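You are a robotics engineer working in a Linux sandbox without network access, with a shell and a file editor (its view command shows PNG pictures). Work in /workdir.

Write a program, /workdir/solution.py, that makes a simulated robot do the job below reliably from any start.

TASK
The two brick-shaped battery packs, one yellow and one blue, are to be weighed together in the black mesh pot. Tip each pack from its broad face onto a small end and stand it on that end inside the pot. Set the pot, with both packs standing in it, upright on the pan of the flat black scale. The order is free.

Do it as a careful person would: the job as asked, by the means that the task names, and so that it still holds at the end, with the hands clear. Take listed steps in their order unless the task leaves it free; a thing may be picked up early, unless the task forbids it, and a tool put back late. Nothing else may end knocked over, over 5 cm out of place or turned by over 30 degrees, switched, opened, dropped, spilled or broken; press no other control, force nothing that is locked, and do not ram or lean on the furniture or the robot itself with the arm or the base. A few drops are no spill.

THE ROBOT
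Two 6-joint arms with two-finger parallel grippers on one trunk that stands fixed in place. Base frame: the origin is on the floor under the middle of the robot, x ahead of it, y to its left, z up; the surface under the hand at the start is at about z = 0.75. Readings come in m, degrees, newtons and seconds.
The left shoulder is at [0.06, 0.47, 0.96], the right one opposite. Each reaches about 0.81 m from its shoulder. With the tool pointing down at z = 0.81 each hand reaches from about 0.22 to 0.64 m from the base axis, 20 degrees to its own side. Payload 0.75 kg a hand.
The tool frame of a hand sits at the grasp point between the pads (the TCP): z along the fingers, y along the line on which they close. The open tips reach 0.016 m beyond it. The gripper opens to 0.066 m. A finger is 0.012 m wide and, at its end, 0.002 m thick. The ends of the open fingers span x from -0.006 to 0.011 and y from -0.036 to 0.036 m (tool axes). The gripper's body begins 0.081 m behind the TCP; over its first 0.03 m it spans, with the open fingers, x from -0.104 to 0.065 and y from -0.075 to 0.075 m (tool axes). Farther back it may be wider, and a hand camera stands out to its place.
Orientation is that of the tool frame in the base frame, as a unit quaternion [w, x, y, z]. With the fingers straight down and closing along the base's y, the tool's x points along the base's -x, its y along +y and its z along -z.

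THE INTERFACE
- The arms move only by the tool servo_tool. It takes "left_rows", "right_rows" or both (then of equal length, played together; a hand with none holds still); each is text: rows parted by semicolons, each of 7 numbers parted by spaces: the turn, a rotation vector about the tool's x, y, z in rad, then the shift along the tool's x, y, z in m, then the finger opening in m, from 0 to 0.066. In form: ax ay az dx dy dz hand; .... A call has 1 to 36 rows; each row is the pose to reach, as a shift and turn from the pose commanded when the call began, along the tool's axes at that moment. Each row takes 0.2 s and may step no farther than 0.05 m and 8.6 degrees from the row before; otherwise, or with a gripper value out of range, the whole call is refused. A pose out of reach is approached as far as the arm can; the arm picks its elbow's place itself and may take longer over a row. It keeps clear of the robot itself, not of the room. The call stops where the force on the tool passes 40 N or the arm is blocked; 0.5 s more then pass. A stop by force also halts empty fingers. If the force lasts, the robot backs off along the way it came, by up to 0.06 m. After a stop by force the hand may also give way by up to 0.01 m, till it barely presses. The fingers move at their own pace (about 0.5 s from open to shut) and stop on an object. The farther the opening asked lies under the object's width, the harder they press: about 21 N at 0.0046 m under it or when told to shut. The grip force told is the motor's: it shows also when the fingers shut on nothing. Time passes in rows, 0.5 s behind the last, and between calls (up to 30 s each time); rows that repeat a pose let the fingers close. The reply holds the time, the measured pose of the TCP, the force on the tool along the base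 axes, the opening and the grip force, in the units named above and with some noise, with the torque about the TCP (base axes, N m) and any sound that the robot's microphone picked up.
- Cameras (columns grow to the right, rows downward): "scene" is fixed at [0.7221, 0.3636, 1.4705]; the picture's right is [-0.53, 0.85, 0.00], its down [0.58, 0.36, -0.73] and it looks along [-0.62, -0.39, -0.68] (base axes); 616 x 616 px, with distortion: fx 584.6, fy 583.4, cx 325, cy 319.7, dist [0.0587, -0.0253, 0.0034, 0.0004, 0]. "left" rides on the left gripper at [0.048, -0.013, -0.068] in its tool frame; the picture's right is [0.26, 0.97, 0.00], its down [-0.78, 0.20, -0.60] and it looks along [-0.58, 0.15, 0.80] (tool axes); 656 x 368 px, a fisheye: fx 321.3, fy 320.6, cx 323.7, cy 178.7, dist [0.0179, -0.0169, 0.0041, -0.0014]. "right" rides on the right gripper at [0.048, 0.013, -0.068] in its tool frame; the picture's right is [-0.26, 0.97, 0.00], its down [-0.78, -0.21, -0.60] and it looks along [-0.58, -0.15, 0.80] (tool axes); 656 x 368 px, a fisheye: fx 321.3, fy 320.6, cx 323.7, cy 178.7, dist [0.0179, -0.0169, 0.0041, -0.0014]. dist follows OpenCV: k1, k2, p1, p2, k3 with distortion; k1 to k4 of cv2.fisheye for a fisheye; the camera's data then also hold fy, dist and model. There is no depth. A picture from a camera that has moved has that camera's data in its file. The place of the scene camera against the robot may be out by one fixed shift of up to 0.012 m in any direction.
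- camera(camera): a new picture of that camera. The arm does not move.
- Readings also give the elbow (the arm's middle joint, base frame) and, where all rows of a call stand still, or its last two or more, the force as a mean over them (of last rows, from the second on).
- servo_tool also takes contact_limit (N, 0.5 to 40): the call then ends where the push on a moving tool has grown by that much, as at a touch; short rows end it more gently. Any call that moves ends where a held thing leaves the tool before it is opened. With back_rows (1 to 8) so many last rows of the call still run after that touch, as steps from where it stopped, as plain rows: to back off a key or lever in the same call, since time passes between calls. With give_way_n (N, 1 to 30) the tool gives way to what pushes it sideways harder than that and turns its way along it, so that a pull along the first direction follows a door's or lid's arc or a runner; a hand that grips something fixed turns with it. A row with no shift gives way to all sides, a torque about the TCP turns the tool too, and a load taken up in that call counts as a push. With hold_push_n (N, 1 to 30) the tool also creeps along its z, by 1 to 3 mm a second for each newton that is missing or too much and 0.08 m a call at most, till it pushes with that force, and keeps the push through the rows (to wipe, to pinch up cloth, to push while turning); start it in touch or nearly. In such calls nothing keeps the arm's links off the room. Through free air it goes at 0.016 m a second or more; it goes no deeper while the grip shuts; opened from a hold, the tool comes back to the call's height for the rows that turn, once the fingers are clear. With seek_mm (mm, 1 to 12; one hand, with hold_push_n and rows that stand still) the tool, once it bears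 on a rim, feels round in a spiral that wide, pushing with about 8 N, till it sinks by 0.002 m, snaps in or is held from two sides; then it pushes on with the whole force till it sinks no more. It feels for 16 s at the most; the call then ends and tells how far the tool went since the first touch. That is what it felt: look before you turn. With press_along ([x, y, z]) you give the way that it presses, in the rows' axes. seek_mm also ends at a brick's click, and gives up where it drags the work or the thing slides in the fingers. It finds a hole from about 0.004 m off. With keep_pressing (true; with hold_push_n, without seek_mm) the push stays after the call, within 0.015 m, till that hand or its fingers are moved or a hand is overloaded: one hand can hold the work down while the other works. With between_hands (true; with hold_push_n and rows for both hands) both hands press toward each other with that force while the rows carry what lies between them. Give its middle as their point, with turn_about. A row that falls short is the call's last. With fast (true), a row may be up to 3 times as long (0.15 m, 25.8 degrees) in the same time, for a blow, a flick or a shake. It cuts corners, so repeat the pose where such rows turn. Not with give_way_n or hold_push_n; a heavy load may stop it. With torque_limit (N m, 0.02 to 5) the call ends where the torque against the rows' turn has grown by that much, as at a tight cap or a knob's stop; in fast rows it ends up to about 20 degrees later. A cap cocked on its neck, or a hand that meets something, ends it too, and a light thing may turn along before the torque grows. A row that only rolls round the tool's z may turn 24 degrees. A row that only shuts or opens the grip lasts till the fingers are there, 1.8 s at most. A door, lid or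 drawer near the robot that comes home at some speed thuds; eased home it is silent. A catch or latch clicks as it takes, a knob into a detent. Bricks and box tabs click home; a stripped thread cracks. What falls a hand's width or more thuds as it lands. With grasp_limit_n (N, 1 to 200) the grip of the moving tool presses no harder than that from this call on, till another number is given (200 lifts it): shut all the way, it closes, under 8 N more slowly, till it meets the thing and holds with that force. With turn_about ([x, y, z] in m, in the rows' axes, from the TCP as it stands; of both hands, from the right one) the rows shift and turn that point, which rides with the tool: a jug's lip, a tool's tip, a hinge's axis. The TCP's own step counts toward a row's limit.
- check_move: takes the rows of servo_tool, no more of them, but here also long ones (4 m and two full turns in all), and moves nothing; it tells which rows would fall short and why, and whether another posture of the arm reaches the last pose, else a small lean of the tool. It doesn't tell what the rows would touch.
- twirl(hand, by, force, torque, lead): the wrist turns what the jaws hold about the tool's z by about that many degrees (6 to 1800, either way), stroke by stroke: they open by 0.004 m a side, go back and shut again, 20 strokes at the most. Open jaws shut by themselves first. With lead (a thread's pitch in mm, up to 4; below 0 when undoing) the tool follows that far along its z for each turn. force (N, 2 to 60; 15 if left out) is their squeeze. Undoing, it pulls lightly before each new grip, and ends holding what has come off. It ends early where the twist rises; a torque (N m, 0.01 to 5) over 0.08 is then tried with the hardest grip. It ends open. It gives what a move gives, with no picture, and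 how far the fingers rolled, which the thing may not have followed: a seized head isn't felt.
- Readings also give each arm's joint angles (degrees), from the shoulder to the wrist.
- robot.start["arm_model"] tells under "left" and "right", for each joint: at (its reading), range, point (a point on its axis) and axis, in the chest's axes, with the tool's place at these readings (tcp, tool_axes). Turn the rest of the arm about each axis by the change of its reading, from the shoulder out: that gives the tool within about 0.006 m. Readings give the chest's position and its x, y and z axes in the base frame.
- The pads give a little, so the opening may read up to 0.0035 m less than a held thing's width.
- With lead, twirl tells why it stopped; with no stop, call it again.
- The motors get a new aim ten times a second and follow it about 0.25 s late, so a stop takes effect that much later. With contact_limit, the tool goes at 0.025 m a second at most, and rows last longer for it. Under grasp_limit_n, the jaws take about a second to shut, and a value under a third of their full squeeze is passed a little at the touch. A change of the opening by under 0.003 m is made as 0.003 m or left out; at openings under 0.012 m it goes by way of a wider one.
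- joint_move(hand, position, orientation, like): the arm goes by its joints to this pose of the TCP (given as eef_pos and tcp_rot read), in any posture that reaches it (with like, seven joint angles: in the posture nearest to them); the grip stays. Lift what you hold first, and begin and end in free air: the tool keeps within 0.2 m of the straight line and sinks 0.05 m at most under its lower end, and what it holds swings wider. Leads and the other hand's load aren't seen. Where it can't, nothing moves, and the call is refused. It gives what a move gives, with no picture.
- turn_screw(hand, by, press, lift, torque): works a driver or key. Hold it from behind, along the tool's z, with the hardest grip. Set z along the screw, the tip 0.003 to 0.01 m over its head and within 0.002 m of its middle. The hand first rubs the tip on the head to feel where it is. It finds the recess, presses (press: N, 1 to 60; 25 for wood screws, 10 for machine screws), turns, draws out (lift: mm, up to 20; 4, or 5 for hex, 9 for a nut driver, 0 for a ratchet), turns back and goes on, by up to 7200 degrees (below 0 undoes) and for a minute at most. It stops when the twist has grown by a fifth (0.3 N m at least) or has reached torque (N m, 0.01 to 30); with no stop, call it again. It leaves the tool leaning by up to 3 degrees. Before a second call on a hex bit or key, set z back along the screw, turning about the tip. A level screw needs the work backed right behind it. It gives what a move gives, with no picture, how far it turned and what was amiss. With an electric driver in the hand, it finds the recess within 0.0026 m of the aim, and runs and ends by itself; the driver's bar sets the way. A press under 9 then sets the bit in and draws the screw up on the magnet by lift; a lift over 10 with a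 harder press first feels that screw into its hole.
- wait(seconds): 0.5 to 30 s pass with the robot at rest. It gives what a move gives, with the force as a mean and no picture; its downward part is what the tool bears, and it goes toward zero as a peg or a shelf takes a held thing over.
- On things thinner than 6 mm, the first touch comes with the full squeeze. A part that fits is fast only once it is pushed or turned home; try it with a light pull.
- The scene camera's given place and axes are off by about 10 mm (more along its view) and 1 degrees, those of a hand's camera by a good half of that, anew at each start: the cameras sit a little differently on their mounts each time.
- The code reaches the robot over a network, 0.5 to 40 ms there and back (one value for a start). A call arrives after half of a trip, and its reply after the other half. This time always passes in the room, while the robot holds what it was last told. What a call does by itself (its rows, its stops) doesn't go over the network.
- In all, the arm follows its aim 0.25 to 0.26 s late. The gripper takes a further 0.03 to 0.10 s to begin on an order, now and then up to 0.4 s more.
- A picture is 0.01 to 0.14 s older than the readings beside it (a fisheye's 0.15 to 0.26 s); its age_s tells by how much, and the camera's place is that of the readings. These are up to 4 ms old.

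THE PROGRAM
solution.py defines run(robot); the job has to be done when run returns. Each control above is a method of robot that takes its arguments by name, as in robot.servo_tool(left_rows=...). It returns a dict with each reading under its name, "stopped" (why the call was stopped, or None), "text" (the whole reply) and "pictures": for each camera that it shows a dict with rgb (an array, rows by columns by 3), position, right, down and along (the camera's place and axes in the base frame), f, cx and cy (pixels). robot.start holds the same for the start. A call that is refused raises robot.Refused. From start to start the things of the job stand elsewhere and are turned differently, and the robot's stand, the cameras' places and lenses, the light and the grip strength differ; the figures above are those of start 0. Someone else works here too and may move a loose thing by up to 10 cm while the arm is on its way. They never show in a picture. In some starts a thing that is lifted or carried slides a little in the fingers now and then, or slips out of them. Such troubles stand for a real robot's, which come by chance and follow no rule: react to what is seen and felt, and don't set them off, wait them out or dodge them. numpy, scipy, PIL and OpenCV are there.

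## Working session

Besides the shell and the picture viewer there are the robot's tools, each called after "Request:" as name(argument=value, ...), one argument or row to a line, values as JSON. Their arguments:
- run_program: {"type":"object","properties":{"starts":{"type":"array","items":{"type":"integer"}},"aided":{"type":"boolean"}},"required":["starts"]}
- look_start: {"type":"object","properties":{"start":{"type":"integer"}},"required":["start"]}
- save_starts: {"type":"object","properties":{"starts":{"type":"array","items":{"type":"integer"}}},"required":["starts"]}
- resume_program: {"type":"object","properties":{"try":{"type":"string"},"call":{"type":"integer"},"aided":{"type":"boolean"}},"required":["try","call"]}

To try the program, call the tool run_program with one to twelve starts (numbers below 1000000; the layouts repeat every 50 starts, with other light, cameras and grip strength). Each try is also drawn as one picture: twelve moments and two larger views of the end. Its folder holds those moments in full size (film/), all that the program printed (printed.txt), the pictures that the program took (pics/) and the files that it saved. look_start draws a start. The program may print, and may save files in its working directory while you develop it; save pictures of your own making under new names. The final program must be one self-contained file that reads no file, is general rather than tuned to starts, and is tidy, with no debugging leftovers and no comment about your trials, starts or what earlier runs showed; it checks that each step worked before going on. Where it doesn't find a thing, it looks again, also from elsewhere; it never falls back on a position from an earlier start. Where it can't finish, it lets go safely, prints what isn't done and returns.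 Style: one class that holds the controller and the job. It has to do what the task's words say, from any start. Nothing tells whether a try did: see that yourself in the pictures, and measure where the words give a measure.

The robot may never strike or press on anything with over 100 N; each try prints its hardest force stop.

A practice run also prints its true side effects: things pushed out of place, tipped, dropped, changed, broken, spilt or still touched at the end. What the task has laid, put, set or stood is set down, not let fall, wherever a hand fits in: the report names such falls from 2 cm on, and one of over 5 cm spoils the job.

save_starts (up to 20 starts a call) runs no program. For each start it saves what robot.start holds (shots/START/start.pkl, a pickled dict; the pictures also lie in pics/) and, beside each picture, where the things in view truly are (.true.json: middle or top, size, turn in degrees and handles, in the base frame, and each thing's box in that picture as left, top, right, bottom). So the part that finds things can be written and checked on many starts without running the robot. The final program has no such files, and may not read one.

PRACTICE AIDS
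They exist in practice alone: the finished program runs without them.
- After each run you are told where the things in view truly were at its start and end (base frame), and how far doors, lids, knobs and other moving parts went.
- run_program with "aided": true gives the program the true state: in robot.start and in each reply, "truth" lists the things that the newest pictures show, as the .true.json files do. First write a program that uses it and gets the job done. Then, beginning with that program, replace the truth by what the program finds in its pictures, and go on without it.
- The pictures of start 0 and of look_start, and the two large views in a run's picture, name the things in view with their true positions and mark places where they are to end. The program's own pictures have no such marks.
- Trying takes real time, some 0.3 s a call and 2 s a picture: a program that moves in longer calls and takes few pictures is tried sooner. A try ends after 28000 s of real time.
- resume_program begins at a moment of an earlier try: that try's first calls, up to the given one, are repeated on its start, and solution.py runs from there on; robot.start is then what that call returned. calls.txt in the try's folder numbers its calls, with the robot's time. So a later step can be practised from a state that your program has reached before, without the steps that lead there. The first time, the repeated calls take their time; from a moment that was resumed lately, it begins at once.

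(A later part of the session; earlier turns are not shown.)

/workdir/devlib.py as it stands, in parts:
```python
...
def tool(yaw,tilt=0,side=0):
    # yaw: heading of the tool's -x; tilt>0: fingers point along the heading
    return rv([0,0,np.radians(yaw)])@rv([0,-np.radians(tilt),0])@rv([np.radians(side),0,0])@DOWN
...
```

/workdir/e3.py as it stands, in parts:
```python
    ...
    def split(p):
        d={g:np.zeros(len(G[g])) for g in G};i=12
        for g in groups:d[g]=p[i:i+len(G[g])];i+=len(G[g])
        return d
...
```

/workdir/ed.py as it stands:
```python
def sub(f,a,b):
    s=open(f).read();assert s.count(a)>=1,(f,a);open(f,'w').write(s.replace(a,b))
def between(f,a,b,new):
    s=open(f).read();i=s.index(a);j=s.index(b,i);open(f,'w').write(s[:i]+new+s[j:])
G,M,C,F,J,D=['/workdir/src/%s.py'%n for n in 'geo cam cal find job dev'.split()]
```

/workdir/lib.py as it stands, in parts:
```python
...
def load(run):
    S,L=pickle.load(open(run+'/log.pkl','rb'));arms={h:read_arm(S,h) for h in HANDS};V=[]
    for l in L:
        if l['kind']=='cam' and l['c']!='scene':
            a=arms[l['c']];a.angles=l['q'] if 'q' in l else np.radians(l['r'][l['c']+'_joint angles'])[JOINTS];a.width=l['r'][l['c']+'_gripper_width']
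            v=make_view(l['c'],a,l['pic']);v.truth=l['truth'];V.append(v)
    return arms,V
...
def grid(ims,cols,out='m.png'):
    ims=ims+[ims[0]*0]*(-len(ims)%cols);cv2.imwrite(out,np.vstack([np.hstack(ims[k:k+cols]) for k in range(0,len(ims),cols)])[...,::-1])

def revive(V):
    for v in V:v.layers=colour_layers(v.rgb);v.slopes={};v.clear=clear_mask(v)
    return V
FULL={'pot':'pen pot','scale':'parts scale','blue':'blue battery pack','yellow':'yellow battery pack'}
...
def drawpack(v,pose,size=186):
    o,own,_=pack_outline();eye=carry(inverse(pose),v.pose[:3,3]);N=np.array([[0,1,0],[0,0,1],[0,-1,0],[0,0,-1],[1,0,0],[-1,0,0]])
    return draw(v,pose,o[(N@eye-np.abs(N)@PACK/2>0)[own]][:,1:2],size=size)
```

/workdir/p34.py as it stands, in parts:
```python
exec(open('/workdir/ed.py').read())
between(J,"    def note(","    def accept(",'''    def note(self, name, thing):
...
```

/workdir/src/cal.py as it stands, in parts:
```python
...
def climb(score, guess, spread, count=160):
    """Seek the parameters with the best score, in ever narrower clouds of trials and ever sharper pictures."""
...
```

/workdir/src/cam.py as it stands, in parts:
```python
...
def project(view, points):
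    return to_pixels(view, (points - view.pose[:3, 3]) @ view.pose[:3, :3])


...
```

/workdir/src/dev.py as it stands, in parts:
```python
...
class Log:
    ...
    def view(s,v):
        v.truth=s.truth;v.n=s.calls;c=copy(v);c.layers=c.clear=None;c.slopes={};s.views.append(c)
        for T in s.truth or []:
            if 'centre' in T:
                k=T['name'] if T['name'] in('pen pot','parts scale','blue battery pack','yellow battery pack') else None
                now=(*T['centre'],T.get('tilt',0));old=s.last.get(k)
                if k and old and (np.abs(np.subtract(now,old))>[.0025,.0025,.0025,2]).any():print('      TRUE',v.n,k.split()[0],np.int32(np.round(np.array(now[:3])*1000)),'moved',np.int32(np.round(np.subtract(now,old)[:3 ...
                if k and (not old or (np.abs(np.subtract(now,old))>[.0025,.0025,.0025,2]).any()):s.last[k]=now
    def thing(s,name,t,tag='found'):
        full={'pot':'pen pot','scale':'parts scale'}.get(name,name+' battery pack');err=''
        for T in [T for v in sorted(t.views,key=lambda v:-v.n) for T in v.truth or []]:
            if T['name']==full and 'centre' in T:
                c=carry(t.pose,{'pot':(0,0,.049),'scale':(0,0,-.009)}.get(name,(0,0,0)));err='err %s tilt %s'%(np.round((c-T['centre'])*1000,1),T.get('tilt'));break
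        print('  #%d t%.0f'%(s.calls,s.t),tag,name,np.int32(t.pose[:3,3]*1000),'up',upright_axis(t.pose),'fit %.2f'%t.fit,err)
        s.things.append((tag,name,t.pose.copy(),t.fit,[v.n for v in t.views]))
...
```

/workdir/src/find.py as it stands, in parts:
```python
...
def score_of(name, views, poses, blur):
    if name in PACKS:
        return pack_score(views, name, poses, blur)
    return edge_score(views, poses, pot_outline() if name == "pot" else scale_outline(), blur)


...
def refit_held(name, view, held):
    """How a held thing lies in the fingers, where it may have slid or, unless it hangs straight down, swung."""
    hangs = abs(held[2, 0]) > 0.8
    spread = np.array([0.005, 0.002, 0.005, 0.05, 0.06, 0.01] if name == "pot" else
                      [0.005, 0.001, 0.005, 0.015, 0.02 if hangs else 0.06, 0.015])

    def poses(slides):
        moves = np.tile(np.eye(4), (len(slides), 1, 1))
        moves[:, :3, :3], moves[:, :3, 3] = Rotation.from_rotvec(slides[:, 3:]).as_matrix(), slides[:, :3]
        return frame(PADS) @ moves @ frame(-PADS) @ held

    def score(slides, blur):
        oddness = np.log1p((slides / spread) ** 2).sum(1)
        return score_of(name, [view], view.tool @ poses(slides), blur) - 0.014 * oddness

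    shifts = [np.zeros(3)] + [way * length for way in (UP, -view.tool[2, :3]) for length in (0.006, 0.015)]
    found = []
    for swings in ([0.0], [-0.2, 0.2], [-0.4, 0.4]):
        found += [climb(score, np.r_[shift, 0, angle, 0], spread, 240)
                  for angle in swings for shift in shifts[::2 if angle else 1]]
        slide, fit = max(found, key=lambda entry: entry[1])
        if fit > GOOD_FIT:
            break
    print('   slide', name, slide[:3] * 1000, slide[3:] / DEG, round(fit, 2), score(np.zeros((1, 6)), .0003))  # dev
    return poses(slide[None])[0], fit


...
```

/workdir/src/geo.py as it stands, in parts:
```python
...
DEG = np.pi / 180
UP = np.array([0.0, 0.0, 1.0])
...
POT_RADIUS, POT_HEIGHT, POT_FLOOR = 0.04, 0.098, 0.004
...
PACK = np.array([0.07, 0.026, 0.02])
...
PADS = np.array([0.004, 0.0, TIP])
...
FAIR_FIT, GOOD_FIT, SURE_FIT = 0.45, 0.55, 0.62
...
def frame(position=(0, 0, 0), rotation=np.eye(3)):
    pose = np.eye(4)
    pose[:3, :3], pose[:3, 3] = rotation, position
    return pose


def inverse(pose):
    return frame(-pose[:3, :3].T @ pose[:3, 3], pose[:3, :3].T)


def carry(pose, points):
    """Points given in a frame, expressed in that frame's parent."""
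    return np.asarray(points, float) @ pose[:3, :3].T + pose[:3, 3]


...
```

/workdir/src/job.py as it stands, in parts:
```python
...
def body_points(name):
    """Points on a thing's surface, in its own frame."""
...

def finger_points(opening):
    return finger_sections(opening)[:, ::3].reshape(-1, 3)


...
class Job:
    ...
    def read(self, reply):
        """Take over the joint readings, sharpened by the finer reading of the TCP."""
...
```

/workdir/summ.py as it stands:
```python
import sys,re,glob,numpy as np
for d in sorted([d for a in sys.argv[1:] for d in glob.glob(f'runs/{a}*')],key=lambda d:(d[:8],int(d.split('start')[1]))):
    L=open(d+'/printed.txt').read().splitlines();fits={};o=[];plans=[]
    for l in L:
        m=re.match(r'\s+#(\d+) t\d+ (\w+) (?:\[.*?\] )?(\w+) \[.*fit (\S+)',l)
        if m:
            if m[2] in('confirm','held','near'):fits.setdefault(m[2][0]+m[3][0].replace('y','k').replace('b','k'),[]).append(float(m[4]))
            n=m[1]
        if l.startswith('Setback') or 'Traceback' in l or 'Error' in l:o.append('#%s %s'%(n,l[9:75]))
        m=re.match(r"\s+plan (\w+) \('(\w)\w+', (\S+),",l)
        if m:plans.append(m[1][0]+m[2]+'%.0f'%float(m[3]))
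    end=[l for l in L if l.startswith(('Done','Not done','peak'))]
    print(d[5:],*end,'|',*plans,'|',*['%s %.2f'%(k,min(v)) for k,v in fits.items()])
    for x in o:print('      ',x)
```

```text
truly, parts that move: parts scale tare button slides from 0 (shut) to 2 (open) mm: -0 at the start, -0 to -0 on the way, -0 at the end; throttle dial turns from 0 (shut) to 180 (open) degrees: 0 at the start, 0 to 0 on the way, 0 at the end; keypad enter key slides from 0 (shut) to 1 (open) mm: -0 at the start, -0 to -0 on the way, -0 at the end; mouse menu button slides from 0 (shut) to 1 (open) mm: -0 at the start, -0 to -0 on the way, -0 at the end; printer door turns from 0 (shut) to 115 (open) degrees: 0 at the start, 0 to 0 on the way, 0 at the end; alcohol spray trigger turns from 0 (shut) to 20 (open) degrees: -0 at the start, -0 to -0 on the way, -0 at the end; keypad point key slides from 0 (shut) to 1 (open) mm: -0 at the start, -0 to -0 on the way, -0 at the end; keypad zero key slides from 0 (shut) to 1 (open) mm: -0 at the start, -0 to -0 on the way, -0 at the end
                                                                                                                                                                                                                                                                                                                                                                                                                                                                                                                                                                                                                                                                                                                                                                                                                                                                                                                                                                                                                                                                                                                                                                                                                                                                                                                                                             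                                                                                                                                                                                                                                                                                                                                                                                                                                                                                                                                                                                                                                                                                                                                                                                                                                                                                                                                                                                                                                                                                                                                                                                                                                     .

start 67: the program ran to its end; ended at 385 s after 190 calls; force stops 0; side effects: none; picture: runs/022_start67/film.png
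truly, at the start (base frame, m): yellow battery pack middle [0.431, -0.356, 0.76], turned 16.0 degrees; pen pot top [0.329, 0.022, 0.754], turned -88.0 degrees; blue battery pack middle [0.417, 0.13, 0.76], turned -10.0 degrees; pen pot middle [0.329, 0.022, 0.799], turned -88.0 degrees; parts scale pan top [0.368, -0.12, 0.768], turned -90.0 degrees; brushless motor middle [0.512, 0.119, 0.762], turned -25.0 degrees; orange propeller middle [0.505, 0.025, 0.753], turned -62.0 degrees; parts scale middle [0.35, -0.12, 0.759], turned -90.0 degrees; brushless motor middle [0.499, 0.168, 0.762], turned -70.0 degrees; parts scale tare button middle [0.264, -0.175, 0.769], slid to -0.0 (shut 0.0, open 0.002); brushless motor middle [0.531, 0.074, 0.762], turned -170.0 degrees; orange propeller middle [0.523, -0.023, 0.753], turned 13.0 degrees; throttle dial middle [0.682, -0.226, 0.787], turned to 0.0 degrees (shut 0.0, open 180.0); brushless motor middle [0.549, 0.166, 0.762], turned 60.0 degrees; usb stick middle [0.593, -0.005, 0.754], turned -75.0 degrees; steel parts dish middle [0.638, 0.1, 0.771], turned -90.0 degrees
truly, at the end (base frame, m): yellow battery pack middle [0.384, -0.126, 0.807], turned 7.0 degrees; pen pot top [0.368, -0.117, 0.772], turned -104.0 degrees; blue battery pack middle [0.356, -0.108, 0.807], turned 7.0 degrees; pen pot middle [0.368, -0.117, 0.817], turned -104.0 degrees; parts scale pan top [0.368, -0.12, 0.768], turned -90.0 degrees; vented cover middle [0.369, 0.67, 0.796], turned -90.0 degrees; drone frame middle [0.365, 0.687, 0.78], turned -90.0 degrees; parts scale tare button middle [0.264, -0.175, 0.769], slid to -0.0 (shut 0.0, open 0.002); keypad zero key middle [0.573, 0.447, 0.755], slid to -0.0 (shut 0.0, open 0.001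); right arrow key middle [0.572, 0.481, 0.755], slid to -0.0 (shut 0.0, open 0.001); keypad point key middle [0.574, 0.419, 0.755], slid to -0.0 (shut 0.0, open 0.001); down arrow key middle [0.571, 0.5, 0.755], slid to -0.0 (shut 0.0, open 0.001); left arrow key middle [0.571, 0.518, 0.755], slid to -0.0 (shut 0.0, open 0.001); keypad enter key middle [0.584, 0.401, 0.756], slid to -0.0 (shut 0.0, open 0.001); right control key middle [0.569, 0.548, 0.755], slid to -0.0 (shut 0.0, open 0.001); keypad one key middle [0.591, 0.457, 0.756], slid to -0.0 (shut 0.0, open 0.001)
truly, parts that move: parts scale tare button slides from 0 (shut) to 2 (open) mm: -0 at the start, -0 to -0 on the way, -0 at the end; throttle dial turns from 0 (shut) to 180 (open) degrees: 0 at the start, 0 to 0 on the way, 0 at the end; mouse menu button slides from 0 (shut) to 1 (open) mm: -0 at the start, -0 to -0 on the way, -0 at the end; keypad enter key slides from 0 (shut) to 1 (open) mm: -0 at the start, -0 to -0 on the way, -0 at the end; printer door turns from 0 (shut) to 115 (open) degrees: 0 at the start, 0 to 0 on the way, 0 at the end; keypad point key slides from 0 (shut) to 1 (open) mm: -0 at the start, -0 to -0 on the way, -0 at the end; keypad zero key slides from 0 (shut) to 1 (open) mm: -0 at the start, -0 to -0 on the way, -0 at the end; right arrow key slides from 0 (shut) to 1 (open) mm: -0 at the start, -0 to -0 on the way, -0 at the end
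                                                                                                                                                                                                                                                                                                                                                                                                                                                                                                                                                                                                                                                                                                                                                                                                                                                                                                                                                                                                                                                                                                                                                                                                                                                                                                                                                                                                                                                                                                                                                                                                                                                                                                                                                                                                                                                                                                                                                                                                                                                                                                                                                                                                                                                                                                                                                                                                                                                                                                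                                                                                                  .

start 68: the program ran to its end; ended at 384 s after 190 calls; force stops 0; side effects: none; picture: runs/022_start68/film.png
truly, at the start (base frame, m): yellow battery pack middle [0.446, -0.349, 0.76], turned 5.0 degrees; pen pot top [0.387, 0.085, 0.754], turned 141.0 degrees; blue battery pack middle [0.29, 0.329, 0.76], turned 148.0 degrees; pen pot middle [0.387, 0.085, 0.799], turned 141.0 degrees; parts scale pan top [0.418, -0.12, 0.768], turned -90.0 degrees; parts scale tare button middle [0.314, -0.175, 0.769], slid to -0.0 (shut 0.0, open 0.002); parts scale middle [0.4, -0.12, 0.759], turned -90.0 degrees; orange propeller middle [0.573, -0.023, 0.753], turned 13.0 degrees; orange propeller middle [0.555, 0.025, 0.753], turned -62.0 degrees; brushless motor middle [0.581, 0.074, 0.762], turned -170.0 degrees; brushless motor middle [0.549, 0.168, 0.762], turned -70.0 degrees; brushless motor middle [0.562, 0.119, 0.762], turned -25.0 degrees; usb stick middle [0.643, -0.005, 0.754], turned -75.0 degrees
truly, at the end (base frame, m): yellow battery pack middle [0.401, -0.103, 0.807], turned -150.0 degrees; pen pot top [0.413, -0.118, 0.772], turned 109.0 degrees; blue battery pack middle [0.425, -0.131, 0.807], turned 30.0 degrees; pen pot middle [0.413, -0.118, 0.817], turned 109.0 degrees; parts scale pan top [0.418, -0.12, 0.768], turned -90.0 degrees; parts scale tare button middle [0.314, -0.175, 0.769], slid to -0.0 (shut 0.0, open 0.002); parts scale middle [0.4, -0.12, 0.759], turned -90.0 degrees; brushless motor middle [0.549, 0.168, 0.762], turned -70.0 degrees
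truly, parts that move: parts scale tare button slides from 0 (shut) to 2 (open) mm: -0 at the start, -0 to -0 on the way, -0 at the end; keypad enter key slides from 0 (shut) to 1 (open) mm: -0 at the start, -0 to -0 on the way, -0 at the end; keypad point key slides from 0 (shut) to 1 (open) mm: -0 at the start, -0 to -0 on the way, -0 at the end; mouse menu button slides from 0 (shut) to 1 (open) mm: -0 at the start, -0 to -0 on the way, -0 at the end; throttle dial turns from 0 (shut) to 180 (open) degrees: 0 at the start, 0 to 0 on the way, 0 at the end; printer door turns from 0 (shut) to 115 (open) degrees: 0 at the start, 0 to 0 on the way, 0 at the end; keypad zero key slides from 0 (shut) to 1 (open) mm: -0 at the start, -0 to -0 on the way, -0 at the end; right arrow key slides from 0 (shut) to 1 (open) mm: -0 at the start, -0 to -0 on the way, -0 at the end
                                                                                                                                                                                                                                                                                                                                                                                                                                                                                                                                                                                                                                                                                                                                                                                                                                                                                                                                                                                                                                                                                                                                                                                                                                                                                                                                                                                                                                                                                                                                                                              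                                                                                                                                                                                                                                                                                                                                                                                                                                                                                                                                                                                                                                                                                                                                                                                                                                                                                                                                                                                                                    .

start 69: the program ran to its end; ended at 581 s after 284 calls; force stops 0; side effects: none; picture: runs/022_start69/film.png
truly, at the start (base frame, m): yellow battery pack middle [0.308, -0.375, 0.76], turned 158.0 degrees; pen pot top [0.256, 0.133, 0.754], turned -53.0 degrees; blue battery pack middle [0.271, 0.263, 0.76], turned 95.0 degrees; pen pot middle [0.256, 0.133, 0.799], turned -53.0 degrees; parts scale pan top [0.368, -0.07, 0.768], turned -90.0 degrees; parts scale middle [0.35, -0.07, 0.759], turned -90.0 degrees; parts scale tare button middle [0.264, -0.125, 0.769], slid to -0.0 (shut 0.0, open 0.002); orange propeller middle [0.523, 0.027, 0.753], turned 13.0 degrees; orange propeller middle [0.505, 0.075, 0.753], turned -62.0 degrees; usb stick middle [0.593, 0.045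, 0.754], turned -75.0 degrees; throttle dial middle [0.682, -0.176, 0.787], turned to 0.0 degrees (shut 0.0, open 180.0); brushless motor middle [0.531, 0.124, 0.762], turned -170.0 degrees; brushless motor middle [0.512, 0.169, 0.762], turned -25.0 degrees; alcohol spray trigger middle [0.754, 0.035, 0.93], turned to -0.0 degrees (shut 0.0, open 20.0); brushless motor middle [0.499, 0.218, 0.762], turned -70.0 degrees; steel parts dish middle [0.638, 0.15, 0.771], turned -90.0 degrees
truly, at the end (base frame, m): yellow battery pack middle [0.383, -0.08, 0.807], turned -114.0 degrees; pen pot top [0.369, -0.071, 0.772], turned -48.0 degrees; blue battery pack middle [0.354, -0.062, 0.807], turned -114.0 degrees; pen pot middle [0.369, -0.071, 0.817], turned -48.0 degrees; parts scale pan top [0.368, -0.07, 0.768], turned -90.0 degrees; parts scale tare button middle [0.264, -0.125, 0.769], slid to -0.0 (shut 0.0, open 0.002); brushless motor middle [0.499, 0.218, 0.762], turned -70.0 degrees; brushless motor middle [0.512, 0.169, 0.762], turned -25.0 degrees; brushless motor middle [0.549, 0.216, 0.762], turned 60.0 degrees; printer door middle [0.695, -0.572, 0.915], turned to 0.0 degrees (shut 0.0, open 115.0); pliers middle [0.583, -0.678, 0.758], turned -22.0 degrees; parts scale middle [0.35, -0.07, 0.759], turned -90.0 degrees
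truly, parts that move: parts scale tare button slides from 0 (shut) to 2 (open) mm: -0 at the start, -0 to -0 on the way, -0 at the end; throttle dial turns from 0 (shut) to 180 (open) degrees: 0 at the start, 0 to 0 on the way, 0 at the end; alcohol spray trigger turns from 0 (shut) to 20 (open) degrees: -0 at the start, -0 to -0 on the way, -0 at the end; printer door turns from 0 (shut) to 115 (open) degrees: 0 at the start, 0 to 0 on the way, 0 at the end; charger start button slides from 0 (shut) to 2 (open) mm: -0 at the start, -0 to -0 on the way, -0 at the end; keypad point key slides from 0 (shut) to 1 (open) mm: -0 at the start, -0 to -0 on the way, -0 at the end; keypad enter key slides from 0 (shut) to 1 (open) mm: -0 at the start, -0 to -0 on the way, -0 at the end; keypad zero key slides from 0 (shut) to 1 (open) mm: -0 at the start, -0 to -0 on the way, -0 at the end
                                                                                                                                                                                                                                                                                                                                                                                                                                                                                                                                                                                                                                                                                                                                                                                                                                                                                                                                                                                                                                                                                                                                                                                                                                                                                                                                                                                                                                                                                                                                                                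                                                                                                                                                                                                                                                                                                                                                                                                                                                                                                                                                                                                                                                                                                                                                                                                                                                                                                                                                                                                                                  .
```

```bash
cd /workdir && python summ.py 022; grep -n -B28 -A22 "text" runs/022_start57/printed.txt | cut -c1-230 | head -110
```

```text
022_start56 Done. peak MB 364 | pr2 bl2 br0 yr1 yr0 | cp 0.58 hp 0.56 cs 0.42 ck 0.64 hk 0.59
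022_start57 Done. peak MB 360 | pr1 bl1 br0 yr2 yr2 yr0 | cp 0.58 hp 0.65 cs 0.51 ck 0.40 hk 0.37
       #128 stopped in row 8 (right hand): the held thing left the tool; the c
       #147 the yellow hangs badly in the fingers
       #147 stopped in row 6 (right hand): the force on the tool passed its li
       #147 stopped in row 6 (right hand): the force on the tool passed its li
022_start58 Done. peak MB 364 | pr3 bl2 br1 yr2 yr0 | cp 0.59 hp 0.67 cs 0.77 ck 0.60 hk 0.67
022_start59 Done. peak MB 360 | pr2 bl2 br0 yr1 yr0 | cp 0.56 hp 0.59 cs 0.70 ck 0.62 hk 0.57
022_start60 Done. peak MB 362 | pl2 pr0 bl2 bl2 br1 yr1 yr1 yr0 | cp 0.56 hp 0.64 cs 0.60 ck 0.14 hk 0.57
       #121 the blue has been moved
       #163 stopped in row 5 (right hand): the held thing left the tool; the c
022_start61 Done. peak MB 369 | pl2 bl4 br2 yr1 yr0 | cp 0.51 hp 0.57 cs 0.67 ck 0.55 hk 0.57
022_start62 Done. peak MB 366 | pl2 pl2 pr0 bl2 br0 yr1 yr0 | cp 0.23 hp 0.60 cs 0.67 ck 0.54 hk 0.59
       #89 the pot has been moved
022_start63 Done. peak MB 361 | pl2 pr0 bl2 br0 br0 yr1 yr0 | cp 0.59 hp 0.69 cs 0.67 ck 0.58 hk 0.61
       #144 stopped in row 5 (right hand): the held thing left the tool; the c
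022_start65 Done. peak MB 364 | pr2 bl3 br0 pr0 br2 yr1 yr0 | cp 0.25 hp 0.54 cs 0.44 ck 0.58 hk 0.54
       #132 the pot isn't where it was
022_start67 Done. peak MB 365 | pr0 bl3 br0 yr1 yr0 | cp 0.54 hp 0.68 cs 0.63 ck 0.55 hk 0.60
022_start68 Done. peak MB 358 | pr2 bl2 br0 yr1 yr0 | cp 0.57 hp 0.54 cs 0.42 ck 0.59 hk 0.64
022_start69 Done. peak MB 445 | pr2 bl4 br2 yr2 yr1 yr0 | cp 0.59 hp 0.59 cs 0.65 ck 0.09 hk 0.64
       #238 the yellow isn't where it was
20-   set 0.002 [-1.53 -0.88 -0.67] 0.0034
21-      TRUE 99 pen [ 419 -169  817] moved [  2   4 -25] tilt 0
22-  #99 t195 confirm pot [ 420 -166  769] up 2 fit 0.66 err [1.3 2.2 1.8] tilt 0
23-  #99 t195 confirm scale [ 402 -168  770] up 2 fit 0.59 err [2.3 2.  2.5] tilt 0
24-   plan blue ('left', 1.37, array([ 0.33, -0.03,  0.75]), 240, 60)
25-  #102 t207 confirm blue [295 114 761] up 2 fit 0.72 err [0.4 2.5 1.5] tilt 0
26-  #104 t209 confirm blue [295 114 760] up 2 fit 0.72 err [0.2 2.9 0.1] tilt 0
27-   home [0.3 0.2 0.7] [ 0.   0.  -0.1]
28-   gripped 0.025
29-      TRUE 109 blue [328 -34 808] moved [  33 -146   48] tilt 90
30-  #109 t222 nominal blue [329 -32 810] up 0 fit 0.00 err [1.3 2.  2.4] tilt 90
31-   slide blue [1.64 0.04 3.08] [-0.23 -0.6   0.2 ] 0.78 [0.33]
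32-  #109 t222 held blue [328 -33 807] up 0 fit 0.78 err [ 0.4  0.3 -0.6] tilt 90
33-   home [-0.2  0.3  1. ] [0.1 0.1 0.1]
34-   set 0.002 [-0.44  1.02  0.27] 0.025
35-   set 0.005 [-1.03  1.6   0.52] 0.025
36-      TRUE 117 blue [332 -32 785] moved [  4   2 -23] tilt 90
37-  #117 t238 confirm blue [332 -29 785] up 0 fit 0.76 err [0.8 2.7 0.3] tilt 90
38-   plan blue ('right', 0.13, array([ 0.43, -0.18,  0.77]), 130, -14)
39-  #120 t252 confirm blue [333 -29 785] up 0 fit 0.75 err [1.6 2.1 0.6] tilt 90
40-  #122 t255 confirm blue [332 -29 784] up 0 fit 0.66 err [ 0.7  2.3 -0.2] tilt 90
41-   home [-2.5  1.   0.9] [-0.6  1.4  1. ] [ 0.1 -0.1 -0.1] [ 0.4 -0.2  0.2]
42-   gripped 0.0189
43-      TRUE 128 blue [ 360 -215  915] moved [  28 -183  130] tilt 91
44-  #128 t267 nominal blue [ 361 -211  922] up 0 fit 0.00 err [1.5 3.5 7.9] tilt 91
45-   slide blue [0.68 0.3  7.3 ] [-0.91 -1.11 -0.24] 0.62 [0.24]
46-  #128 t267 held blue [ 362 -213  915] up 0 fit 0.62 err [2.1 1.6 1. ] tilt 91
47-  #128 t267 confirm pot [ 420 -166  768] up 2 fit 0.68 err [1.7 2.8 0.4] tilt 0
48:   text  [-0.0, 0.0, 0.9601] chest axes: [[1.0, 0.0, 0.0], [0.0, 1.0, 0.0], [0.0, 0.0, 1.0]] heard: thud stopped in row 8 (right hand): the held thing left the tool; the commanded pose is now the measured one
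49-Setback: stopped in row 8 (right hand): the held thing left the tool; the commanded pose is now the measured one
50-      TRUE 134 blue [ 413 -150  807] moved [  53   65 -108] tilt 90
51-      TRUE 134 pen [ 412 -159  817] moved [-7 10  0] tilt 0
52-  #134 t278 confirm pot [ 413 -156  764] up 2 fit 0.65 err [ 1.7  2.7 -3. ] tilt 0
53-  #134 t278 confirm blue [ 429 -186  790] up 0 fit 0.40 err [ 17.  -36.2 -16.2] tilt 90
54-  #134 t278 find [0.41 0.38] blue [ 414 -147  805] up 0 fit 0.70 err [ 1.1  2.9 -1.1] tilt 90
55-   plan yellow ('right', 1.93, array([ 0.43, -0.44,  0.75]), 280, 60)
56-  #136 t284 confirm yellow [ 313 -422  762] up 2 fit 0.69 err [2.2 1.5 2.6] tilt 0
57-  #138 t286 confirm yellow [ 313 -422  761] up 2 fit 0.69 err [2.6 1.6 1.7] tilt 0
58-   home [-0.7 -2.  -1.5] [-2.4 -1.5  0.5] [ 1.2 -1.9  0.9] [ 1.7  0.9 -0. ] [-0.3  0.3 -0.1]
59-   gripped 0.025
60-      TRUE 147 yellow [ 430 -465  818] moved [119 -41  58] tilt 132
61-  #147 t304 nominal yellow [ 428 -437  812] up 0 fit 0.00 err [-1.7 27.2 -5.8] tilt 132
62-   slide yellow [7.03 0.8  6.92] [ 0.52  9.77 -0.43] 0.37 [0.26]
63-  #147 t304 held yellow [ 429 -438  803] up 0 fit 0.37 err [ -0.7  26.1 -14.6] tilt 132
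64-Setback: the yellow hangs badly in the fingers
65-   home [-0.3 -1.8 -5.9] [-0.4 -1.7 -2.6] [-0.5 -1.4 -0.3] [-1.4  1.5 -0.7]
66:   text ]] stops so far: 1, the hardest at 40 N stopped in row 6 (right hand): the force on the tool passed its limit at 40 N (the readings are from after the stop); the commanded pose is now the measured one
67-Setback: stopped in row 6 (right hand): the force on the tool passed its limit at 40 N (the readings are from after the stop); the commanded pose is now the measured one
68-   home [-0.  -0.1 -0.1] [-0.4  0.1 -0.2]
69:   text ]] stops so far: 2, the hardest at 40 N stopped in row 6 (right hand): the force on the tool passed its limit at 40 N (the readings are from after the stop); the commanded pose is now the measured one
70-Setback: stopped in row 6 (right hand): the force on the tool passed its limit at 40 N (the readings are from after the stop); the commanded pose is now the measured one
71-   home [-0.8 -0.1 -0.2] [-0.1  0.1  0.3]
72-   set 0.002 [-1.48 -0.08 -7.56] 0.025
73-      TRUE 164 yellow [ 311 -426  760] moved [-119   39  -58] tilt 0
74-  #164 t341 confirm yellow [ 312 -423  759] up 2 fit 0.60 err [ 1.9  2.7 -0.2] tilt 0
75-  #164 t341 find [0.5  0.37] yellow [ 312 -423  759] up 2 fit 0.60 err [ 1.9  2.7 -0.2] tilt 0
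76-   plan yellow ('right', 2.48, array([ 0.43, -0.44,  0.75]), 260, 68)
77-  #166 t347 confirm yellow [ 312 -424  761] up 2 fit 0.73 err [1.9 1.1 1.8] tilt 0
78-  #168 t349 confirm yellow [ 313 -424  761] up 2 fit 0.72 err [2.  1.4 1.4] tilt 0
79-   home [-2.3 -0.1  0.6] [0.1 1.2 0.4] [ 0.2 -0.1  0.3]
80-   gripped 0.025
81-      TRUE 174 yellow [ 426 -446  805] moved [115 -20  45] tilt 90
82-  #174 t364 nominal yellow [ 428 -441  807] up 0 fit 0.00 err [3.  4.6 2.3] tilt 90
83-   slide yellow [-0.43 -0.07  4.  ] [-0.22 -1.12  1.26] 0.72 [0.38]
84-  #174 t364 held yellow [ 428 -445  806] up 0 fit 0.72 err [2.3 0.7 1.1] tilt 90
85-   home [2.8 0.2 3.6] [-1.3 -2.   1.5] [-0.7  0.8  0.8] [ 0.3 -0.2  0.3]
86-   set 0.002 [-0.07  1.41 -1.17] 0.0252
87-      TRUE 183 yellow [ 427 -441  785] moved [  1   5 -20] tilt 90
88-  #183 t380 confirm yellow [ 430 -436  787] up 0 fit 0.71 err [3.2 4.  2.6] tilt 90
89-   plan yellow ('right', 0.41, array([ 0.43, -0.18,  0.77]), 109, -14)
90-  #185 t386 confirm yellow [ 428 -438  787] up 0 fit 0.73 err [1.7 2.8 2.3] tilt 90
91-  #187 t389 confirm yellow [ 430 -437  784] up 0 fit 0.67 err [ 3.3  3.  -0.1] tilt 90
```

```bash
cd /workdir && cat > e15.py <<'E'
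import re,glob,sys
for d in sorted(d for a in sys.argv[1:] for d in glob.glob(f'runs/{a}*')):
    L=open(d+'/printed.txt').read().splitlines();o=[];plan=''
    for i,l in enumerate(L):
        m=re.match(r"\s+plan (\w+) \('(\w)\w+', \S+, array\(.*\), -?\d+, (-?\d+)\)",l)
        if m:plan=m[1][0]+('P' if m[1]=='pot' else 'T' if int(m[3])>40 else 'I');first=True
        m=re.match(r'\s+slide \w+ \[(.*?)\] \[(.*?)\] (\S+)',l)
        if m:
            s=[float(x) for x in m[1].split()];r=[float(x) for x in m[2].split()]
            o.append('%s(%.0f,%.0f,%.0f)'%(plan,s[0],s[2],r[1]) if (abs(s[2])>3.5 or abs(s[0])>3.5 or float(m[3])<.45) else plan)
        m=re.match(r'Setback: stopped in row (\d+).*left the tool',l)
        if m:o.append('**%s row%s%s**'%(plan,m[1],'' if 'gripped' in L[i-2] else ' LATE'))
        if 'slipped' in l:o.append('**%s slipped**'%plan)
    print(d[5:],*o)
E
python e15.py 016 017 018 019 020 021 022
```

```text
016_start2 pP pP bT(-7,6,-7) bI yT yI
016_start3 pP bI bI yT yI
016_start4 pP pP bT bI yT yI
016_start5 pP bT bI yT yI
017_start1 pP(-6,2,1) bT(-6,6,-6) bI yT yI
017_start10 pP pP bT bI yT(6,0,-4) yI
017_start11 pP bT bI yT(-4,6,-0) yI(3,-4,-4)
017_start12 pP(-2,5,1) pP bT bI yT yI
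017_start6 pP(1,13,2) pP pP(-4,-1,1) bT **bI row6** **bI row5** bI(-1,4,-0) yT(-4,7,3) yI
017_start7 pP bI bI yI yI
017_start8 pP(6,-1,1) bT bI yT yI
017_start9 pP bT bI yT yI
018_start13 pP pP bT bI yT(-7,8,-1) yI
018_start14 pP pP(2,6,-1) bI bI bI bI bI bI bI(2,-4,2) bI **bI row5** bI **bI row6** bI bI bI bI **bI row6** bI bI bI bI bI bI bI bI bI bI bI
018_start15 pP bT(-4,3,-1) bI(-3,4,1) yT(9,11,-4) **yI row6** yI
018_start16 pP bT bI
018_start17 pP bT bI yT yI
018_start18 pP bT bI yT yI
018_start19 pP bT(-5,4,-1) bI yT yI
018_start20 pP bT bI yI yT(4,-3,-0) yI
019_start14 pP(-2,19,-1) pP bT bI yI yT **yI row5** yI
019_start16 pP bT bI yT yI
019_start21 pP pP bT bI yT yI
019_start22 pP bT bI yI yT yI
019_start23 pP(-2,6,-3) **bT row6** bT **bI row6** **bI row5**
019_start24 pP(1,8,1) **bT row7** bT bI yT yI(-1,5,1)
019_start25 pP pP bT bI yT(-3,5,-1) yI
019_start26 pP(-4,0,0) bI bT(6,1,-1) **bI row5** bI yT(12,12,-3)
020_start0 pP(-4,0,-1) bT bI yT yI
020_start23 pP **bT row6** bT(-0,8,-1) bI yT yI
020_start26 pP(-5,-2,-0) bI bT(-1,5,-6) bI yT yI(-1,6,1)
020_start27 pP(5,-0,-2) bT bI yT yI(-1,4,2)
020_start28 pP(-4,0,3) bT bI yI yT yI
020_start29 pP pP bT bI yI yT yI
021_start51 pP bT(7,4,-1) bI pP pP(1,16,-5) yT **yI row5** yI pP pP
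021_start55 pP bT bI pP pP yT yI pP pP
022_start56 pP bT bI yT yI
022_start57 pP bT bI(1,7,-1) **bI row8 LATE** yT(7,7,10) yT(-0,4,-1) yI
022_start58 pP bT bI yT yI
022_start59 pP(2,-5,1) bT bI yT yI
022_start60 pP pP(0,11,1) bT bI(-2,4,-0) **yT row5** yT yI
022_start61 pP bT bI yT yI
022_start62 pP pP bT bI yT yI
022_start63 pP pP bT **bI row5** bI(-1,4,0) yT yI
022_start65 pP bT bI pP bI yT(-4,2,-10) yI(2,-4,-1)
022_start67 pP bT bI yT yI
022_start68 pP(-4,1,-2) bT bI yT yI
022_start69 pP bT bI(-1,4,-1) yT(-1,6,-2) yI
```

```bash
cd /workdir && cat > e16.py <<'E'
os_=__import__('os');os_.environ['PARTS']='geo cam cal find job'
exec(open('lib.py').read())
ims=[]
for run,n in(('022_start57',128),('022_start57',147),('022_start57',109),('019_start26',182)):
    arms,V,T,M,C=pickle.load(open(f'runs/{run}/job.pkl','rb'));V={v.n:v for v in V}
    im=V[n].rgb.copy();v=V[n]
    for p in project(v,carry(v.tool@v.held,body_points('blue'))):cv2.circle(im,np.int32(p).tolist(),2,(255,0,0),-1)
    ims.append(im)
grid(ims,2)
E
python e16.py
```

```text
(no output)
```

View /workdir/m.png

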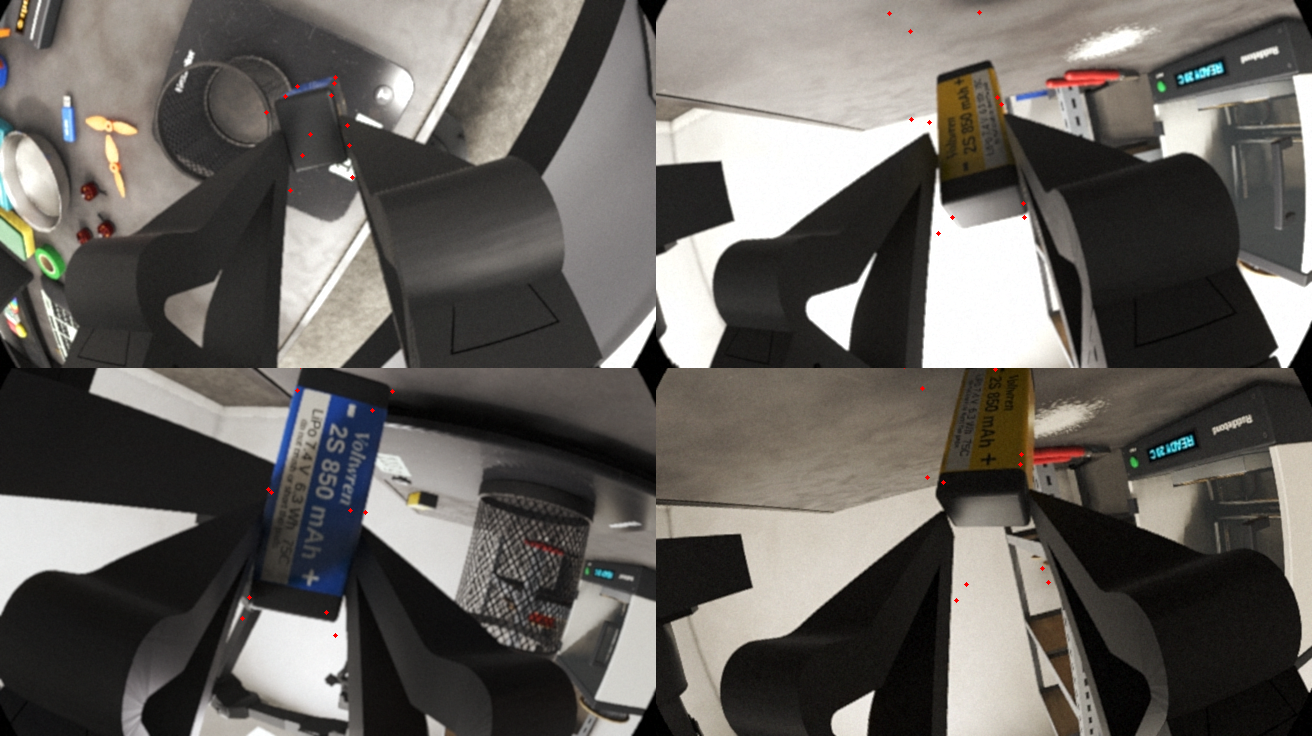

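```bash
cd /workdir && python - <<'E'
exec(open('/workdir/ed.py').read())
between(F,'    shifts = [np.zeros(3)] + [way','    print(\'   slide\'','''    shifts = [np.zeros(3)] + [way * length for way in (UP, -view.tool[2, :3]) for length in (0.006, 0.015)]
    found = [climb(score, np.r_[shift, 0, 0, 0], spread, 240) for shift in shifts]
    for angle, enough in ((0.2, GOOD_FIT), (0.4, GOOD_FIT), (0.6, FAIR_FIT), (0.8, FAIR_FIT)):
        if max(fit for _, fit in found) < enough:
            found += [climb(score, np.r_[shift, 0, way * angle, 0], spread * [1.5, 1, 1.5, 1, 2, 1], 240)
                      for way in (-1, 1) for shift in shifts[::2]]
    slide, fit = max(found, key=lambda entry: entry[1])
''')
sub(J,'''def finger_points(opening):''','''def grip_depth(name, held):
    """How far the fingers reach over a held thing."""
    points = carry(inverse(held), PADS - np.outer(np.arange(60) * 0.0005, UP))
    inside = points[:, 2] < POT_HEIGHT if name == "pot" else (np.abs(points) < PACK / 2).all(1)
    return inside.sum() * 0.0005


def finger_points(opening):''')
E
cat > e17.py <<'E'
os_=__import__('os');os_.environ['PARTS']='geo cam cal find job'
exec(open('lib.py').read())
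ims=[]
for run,n in(('022_start57',128),('022_start57',147),('018_start15',155),('019_start26',182),('020_start27',158),('018_start17',153)):
    arms,V,T,M,C=pickle.load(open(f'runs/{run}/job.pkl','rb'));V={v.n:v for v in V}
    v=revive([V[n]])[0];t=time.time();h,f=refit_held(v.heldname,v,v.held);hp=v.tool@h
    tt=[t for t in v.truth if t['name']==FULL[v.heldname] and 'centre' in t][0]
    print(run,n,'fit %.2f'%f,(hp[:3,3]-tt['centre'])*1000,np.degrees(np.arccos(hp[2,2])).round(),tt['tilt'],'depth',grip_depth(v.heldname,v.held),grip_depth(v.heldname,h),'%.1fs'%(time.time()-t))
    ims.append(drawpack(v,hp,300))
grid(ims,3)
E
python e17.py
```

```text
   slide blue [0.68 0.3  7.3 ] [-0.91 -1.11 -0.24] 0.62 [0.24]
022_start57 128 fit 0.62 [2.12 1.58 0.99] 91.0 91 depth 0.01 0.003 0.7s
   slide yellow [-9.39 -0.42  3.57] [ -0.2  -49.85  -0.19] 0.45 [0.26]
022_start57 147 fit 0.45 [ 0.45 12.3   0.3 ] 139.0 132 depth 0.016 0.021500000000000002 3.9s
   slide yellow [ 7.3   0.68 14.87] [ -0.82 -14.04   1.46] 0.56 [0.18]
018_start15 155 fit 0.56 [ 5.18 -3.29 -0.77] 103.0 99 depth 0.016 0.009000000000000001 1.6s
   slide yellow [12.02  0.13 12.33] [-0.19 -1.51  0.7 ] 0.38 [0.18]
019_start26 182 fit 0.38 [-9.36 14.84 -1.52] 91.0 121 depth 0.0165 0.0105 4.3s
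   slide yellow [-0.34  0.14 -1.57] [  0.12 -14.37  -0.18] 0.55 [0.33]
020_start27 158 fit 0.55 [-1.5  -1.28  0.97] 105.0 93 depth 0.0155 0.02 2.5s
   slide yellow [-0.28  0.27 -1.47] [ 0.04 -0.42  0.2 ] 0.52 [0.47]
018_start17 153 fit 0.52 [-2.83 -4.41 -1.07] 91.0 90 depth 0.0155 0.017 2.5s
```

```bash
cd /workdir && cat > e18.py <<'E'
os_=__import__('os');os_.environ['PARTS']='geo cam cal find job'
exec(open('lib.py').read())
ims=[]
for run,n,g in(('022_start57',147,(2,2,1)),('018_start15',155,(1,1,0)),('019_start26',182,(-3,1,0)),('020_start27',158,(-1,-1,0))):
    arms,V,T,M,C=pickle.load(open(f'runs/{run}/job.pkl','rb'));V={v.n:v for v in V}
    v=revive([V[n]])[0];name=v.heldname;held=v.held
    tt=[t for t in v.truth if t['name']==FULL[name] and 'centre' in t][0]
    def poses(slides):
        moves = np.tile(np.eye(4), (len(slides), 1, 1))
        moves[:, :3, :3], moves[:, :3, 3] = Rotation.from_rotvec(slides[:, 3:]).as_matrix(), slides[:, :3]
        return frame(PADS) @ moves @ frame(-PADS) @ held
    def res(p):
        hp=v.tool@poses(np.array([[p[0],0,p[1],0,p[2],0]]))[0]
        return np.r_[(hp[:3,3]-tt['centre'])*1000-g,np.degrees(np.arccos(hp[2,2]))-tt['tilt']]
    p=least_squares(res,[0,0,0],x_scale=[.001,.001,.02]).x;s0=np.array([p[0],0,p[1],0,p[2],0])
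    s,f=climb(lambda s,b:score_of(name,[v],v.tool@poses(s),b),s0,np.array([.003,.001,.003,.02,.05,.02]),240)
    print(run,s0[:3]*1000,s0[3:]/DEG,'->',s[:3]*1000,s[3:]/DEG,'%.2f'%f,'depth',grip_depth(name,poses(s[None])[0]))
    ims.append(drawpack(v,v.tool@poses(s[None])[0],330))
grid(ims,4)
E
python e18.py
```

```text
022_start57 [-16.03   0.    12.95] [  0.   -42.53   0.  ] -> [-14.99   0.77  11.55] [  1.27 -44.06  -0.88] 0.70 depth 0.0
018_start15 [ 8.72  0.   11.18] [ 0.   -9.67  0.  ] -> [10.37  1.49 13.35] [-1.31 -7.6   1.58] 0.64 depth 0.009000000000000001
019_start26 [ 6.55  0.   17.95] [  0.   -31.95   0.  ] -> [ 9.73  0.55 16.65] [  1.14 -32.97   1.99] 0.39 depth 0.0035
020_start27 [0.19 0.   0.33] [ 0.   -2.56  0.  ] -> [ 3.5   0.58 -3.53] [-0.41 -6.52  0.48] 0.59 depth 0.023
```

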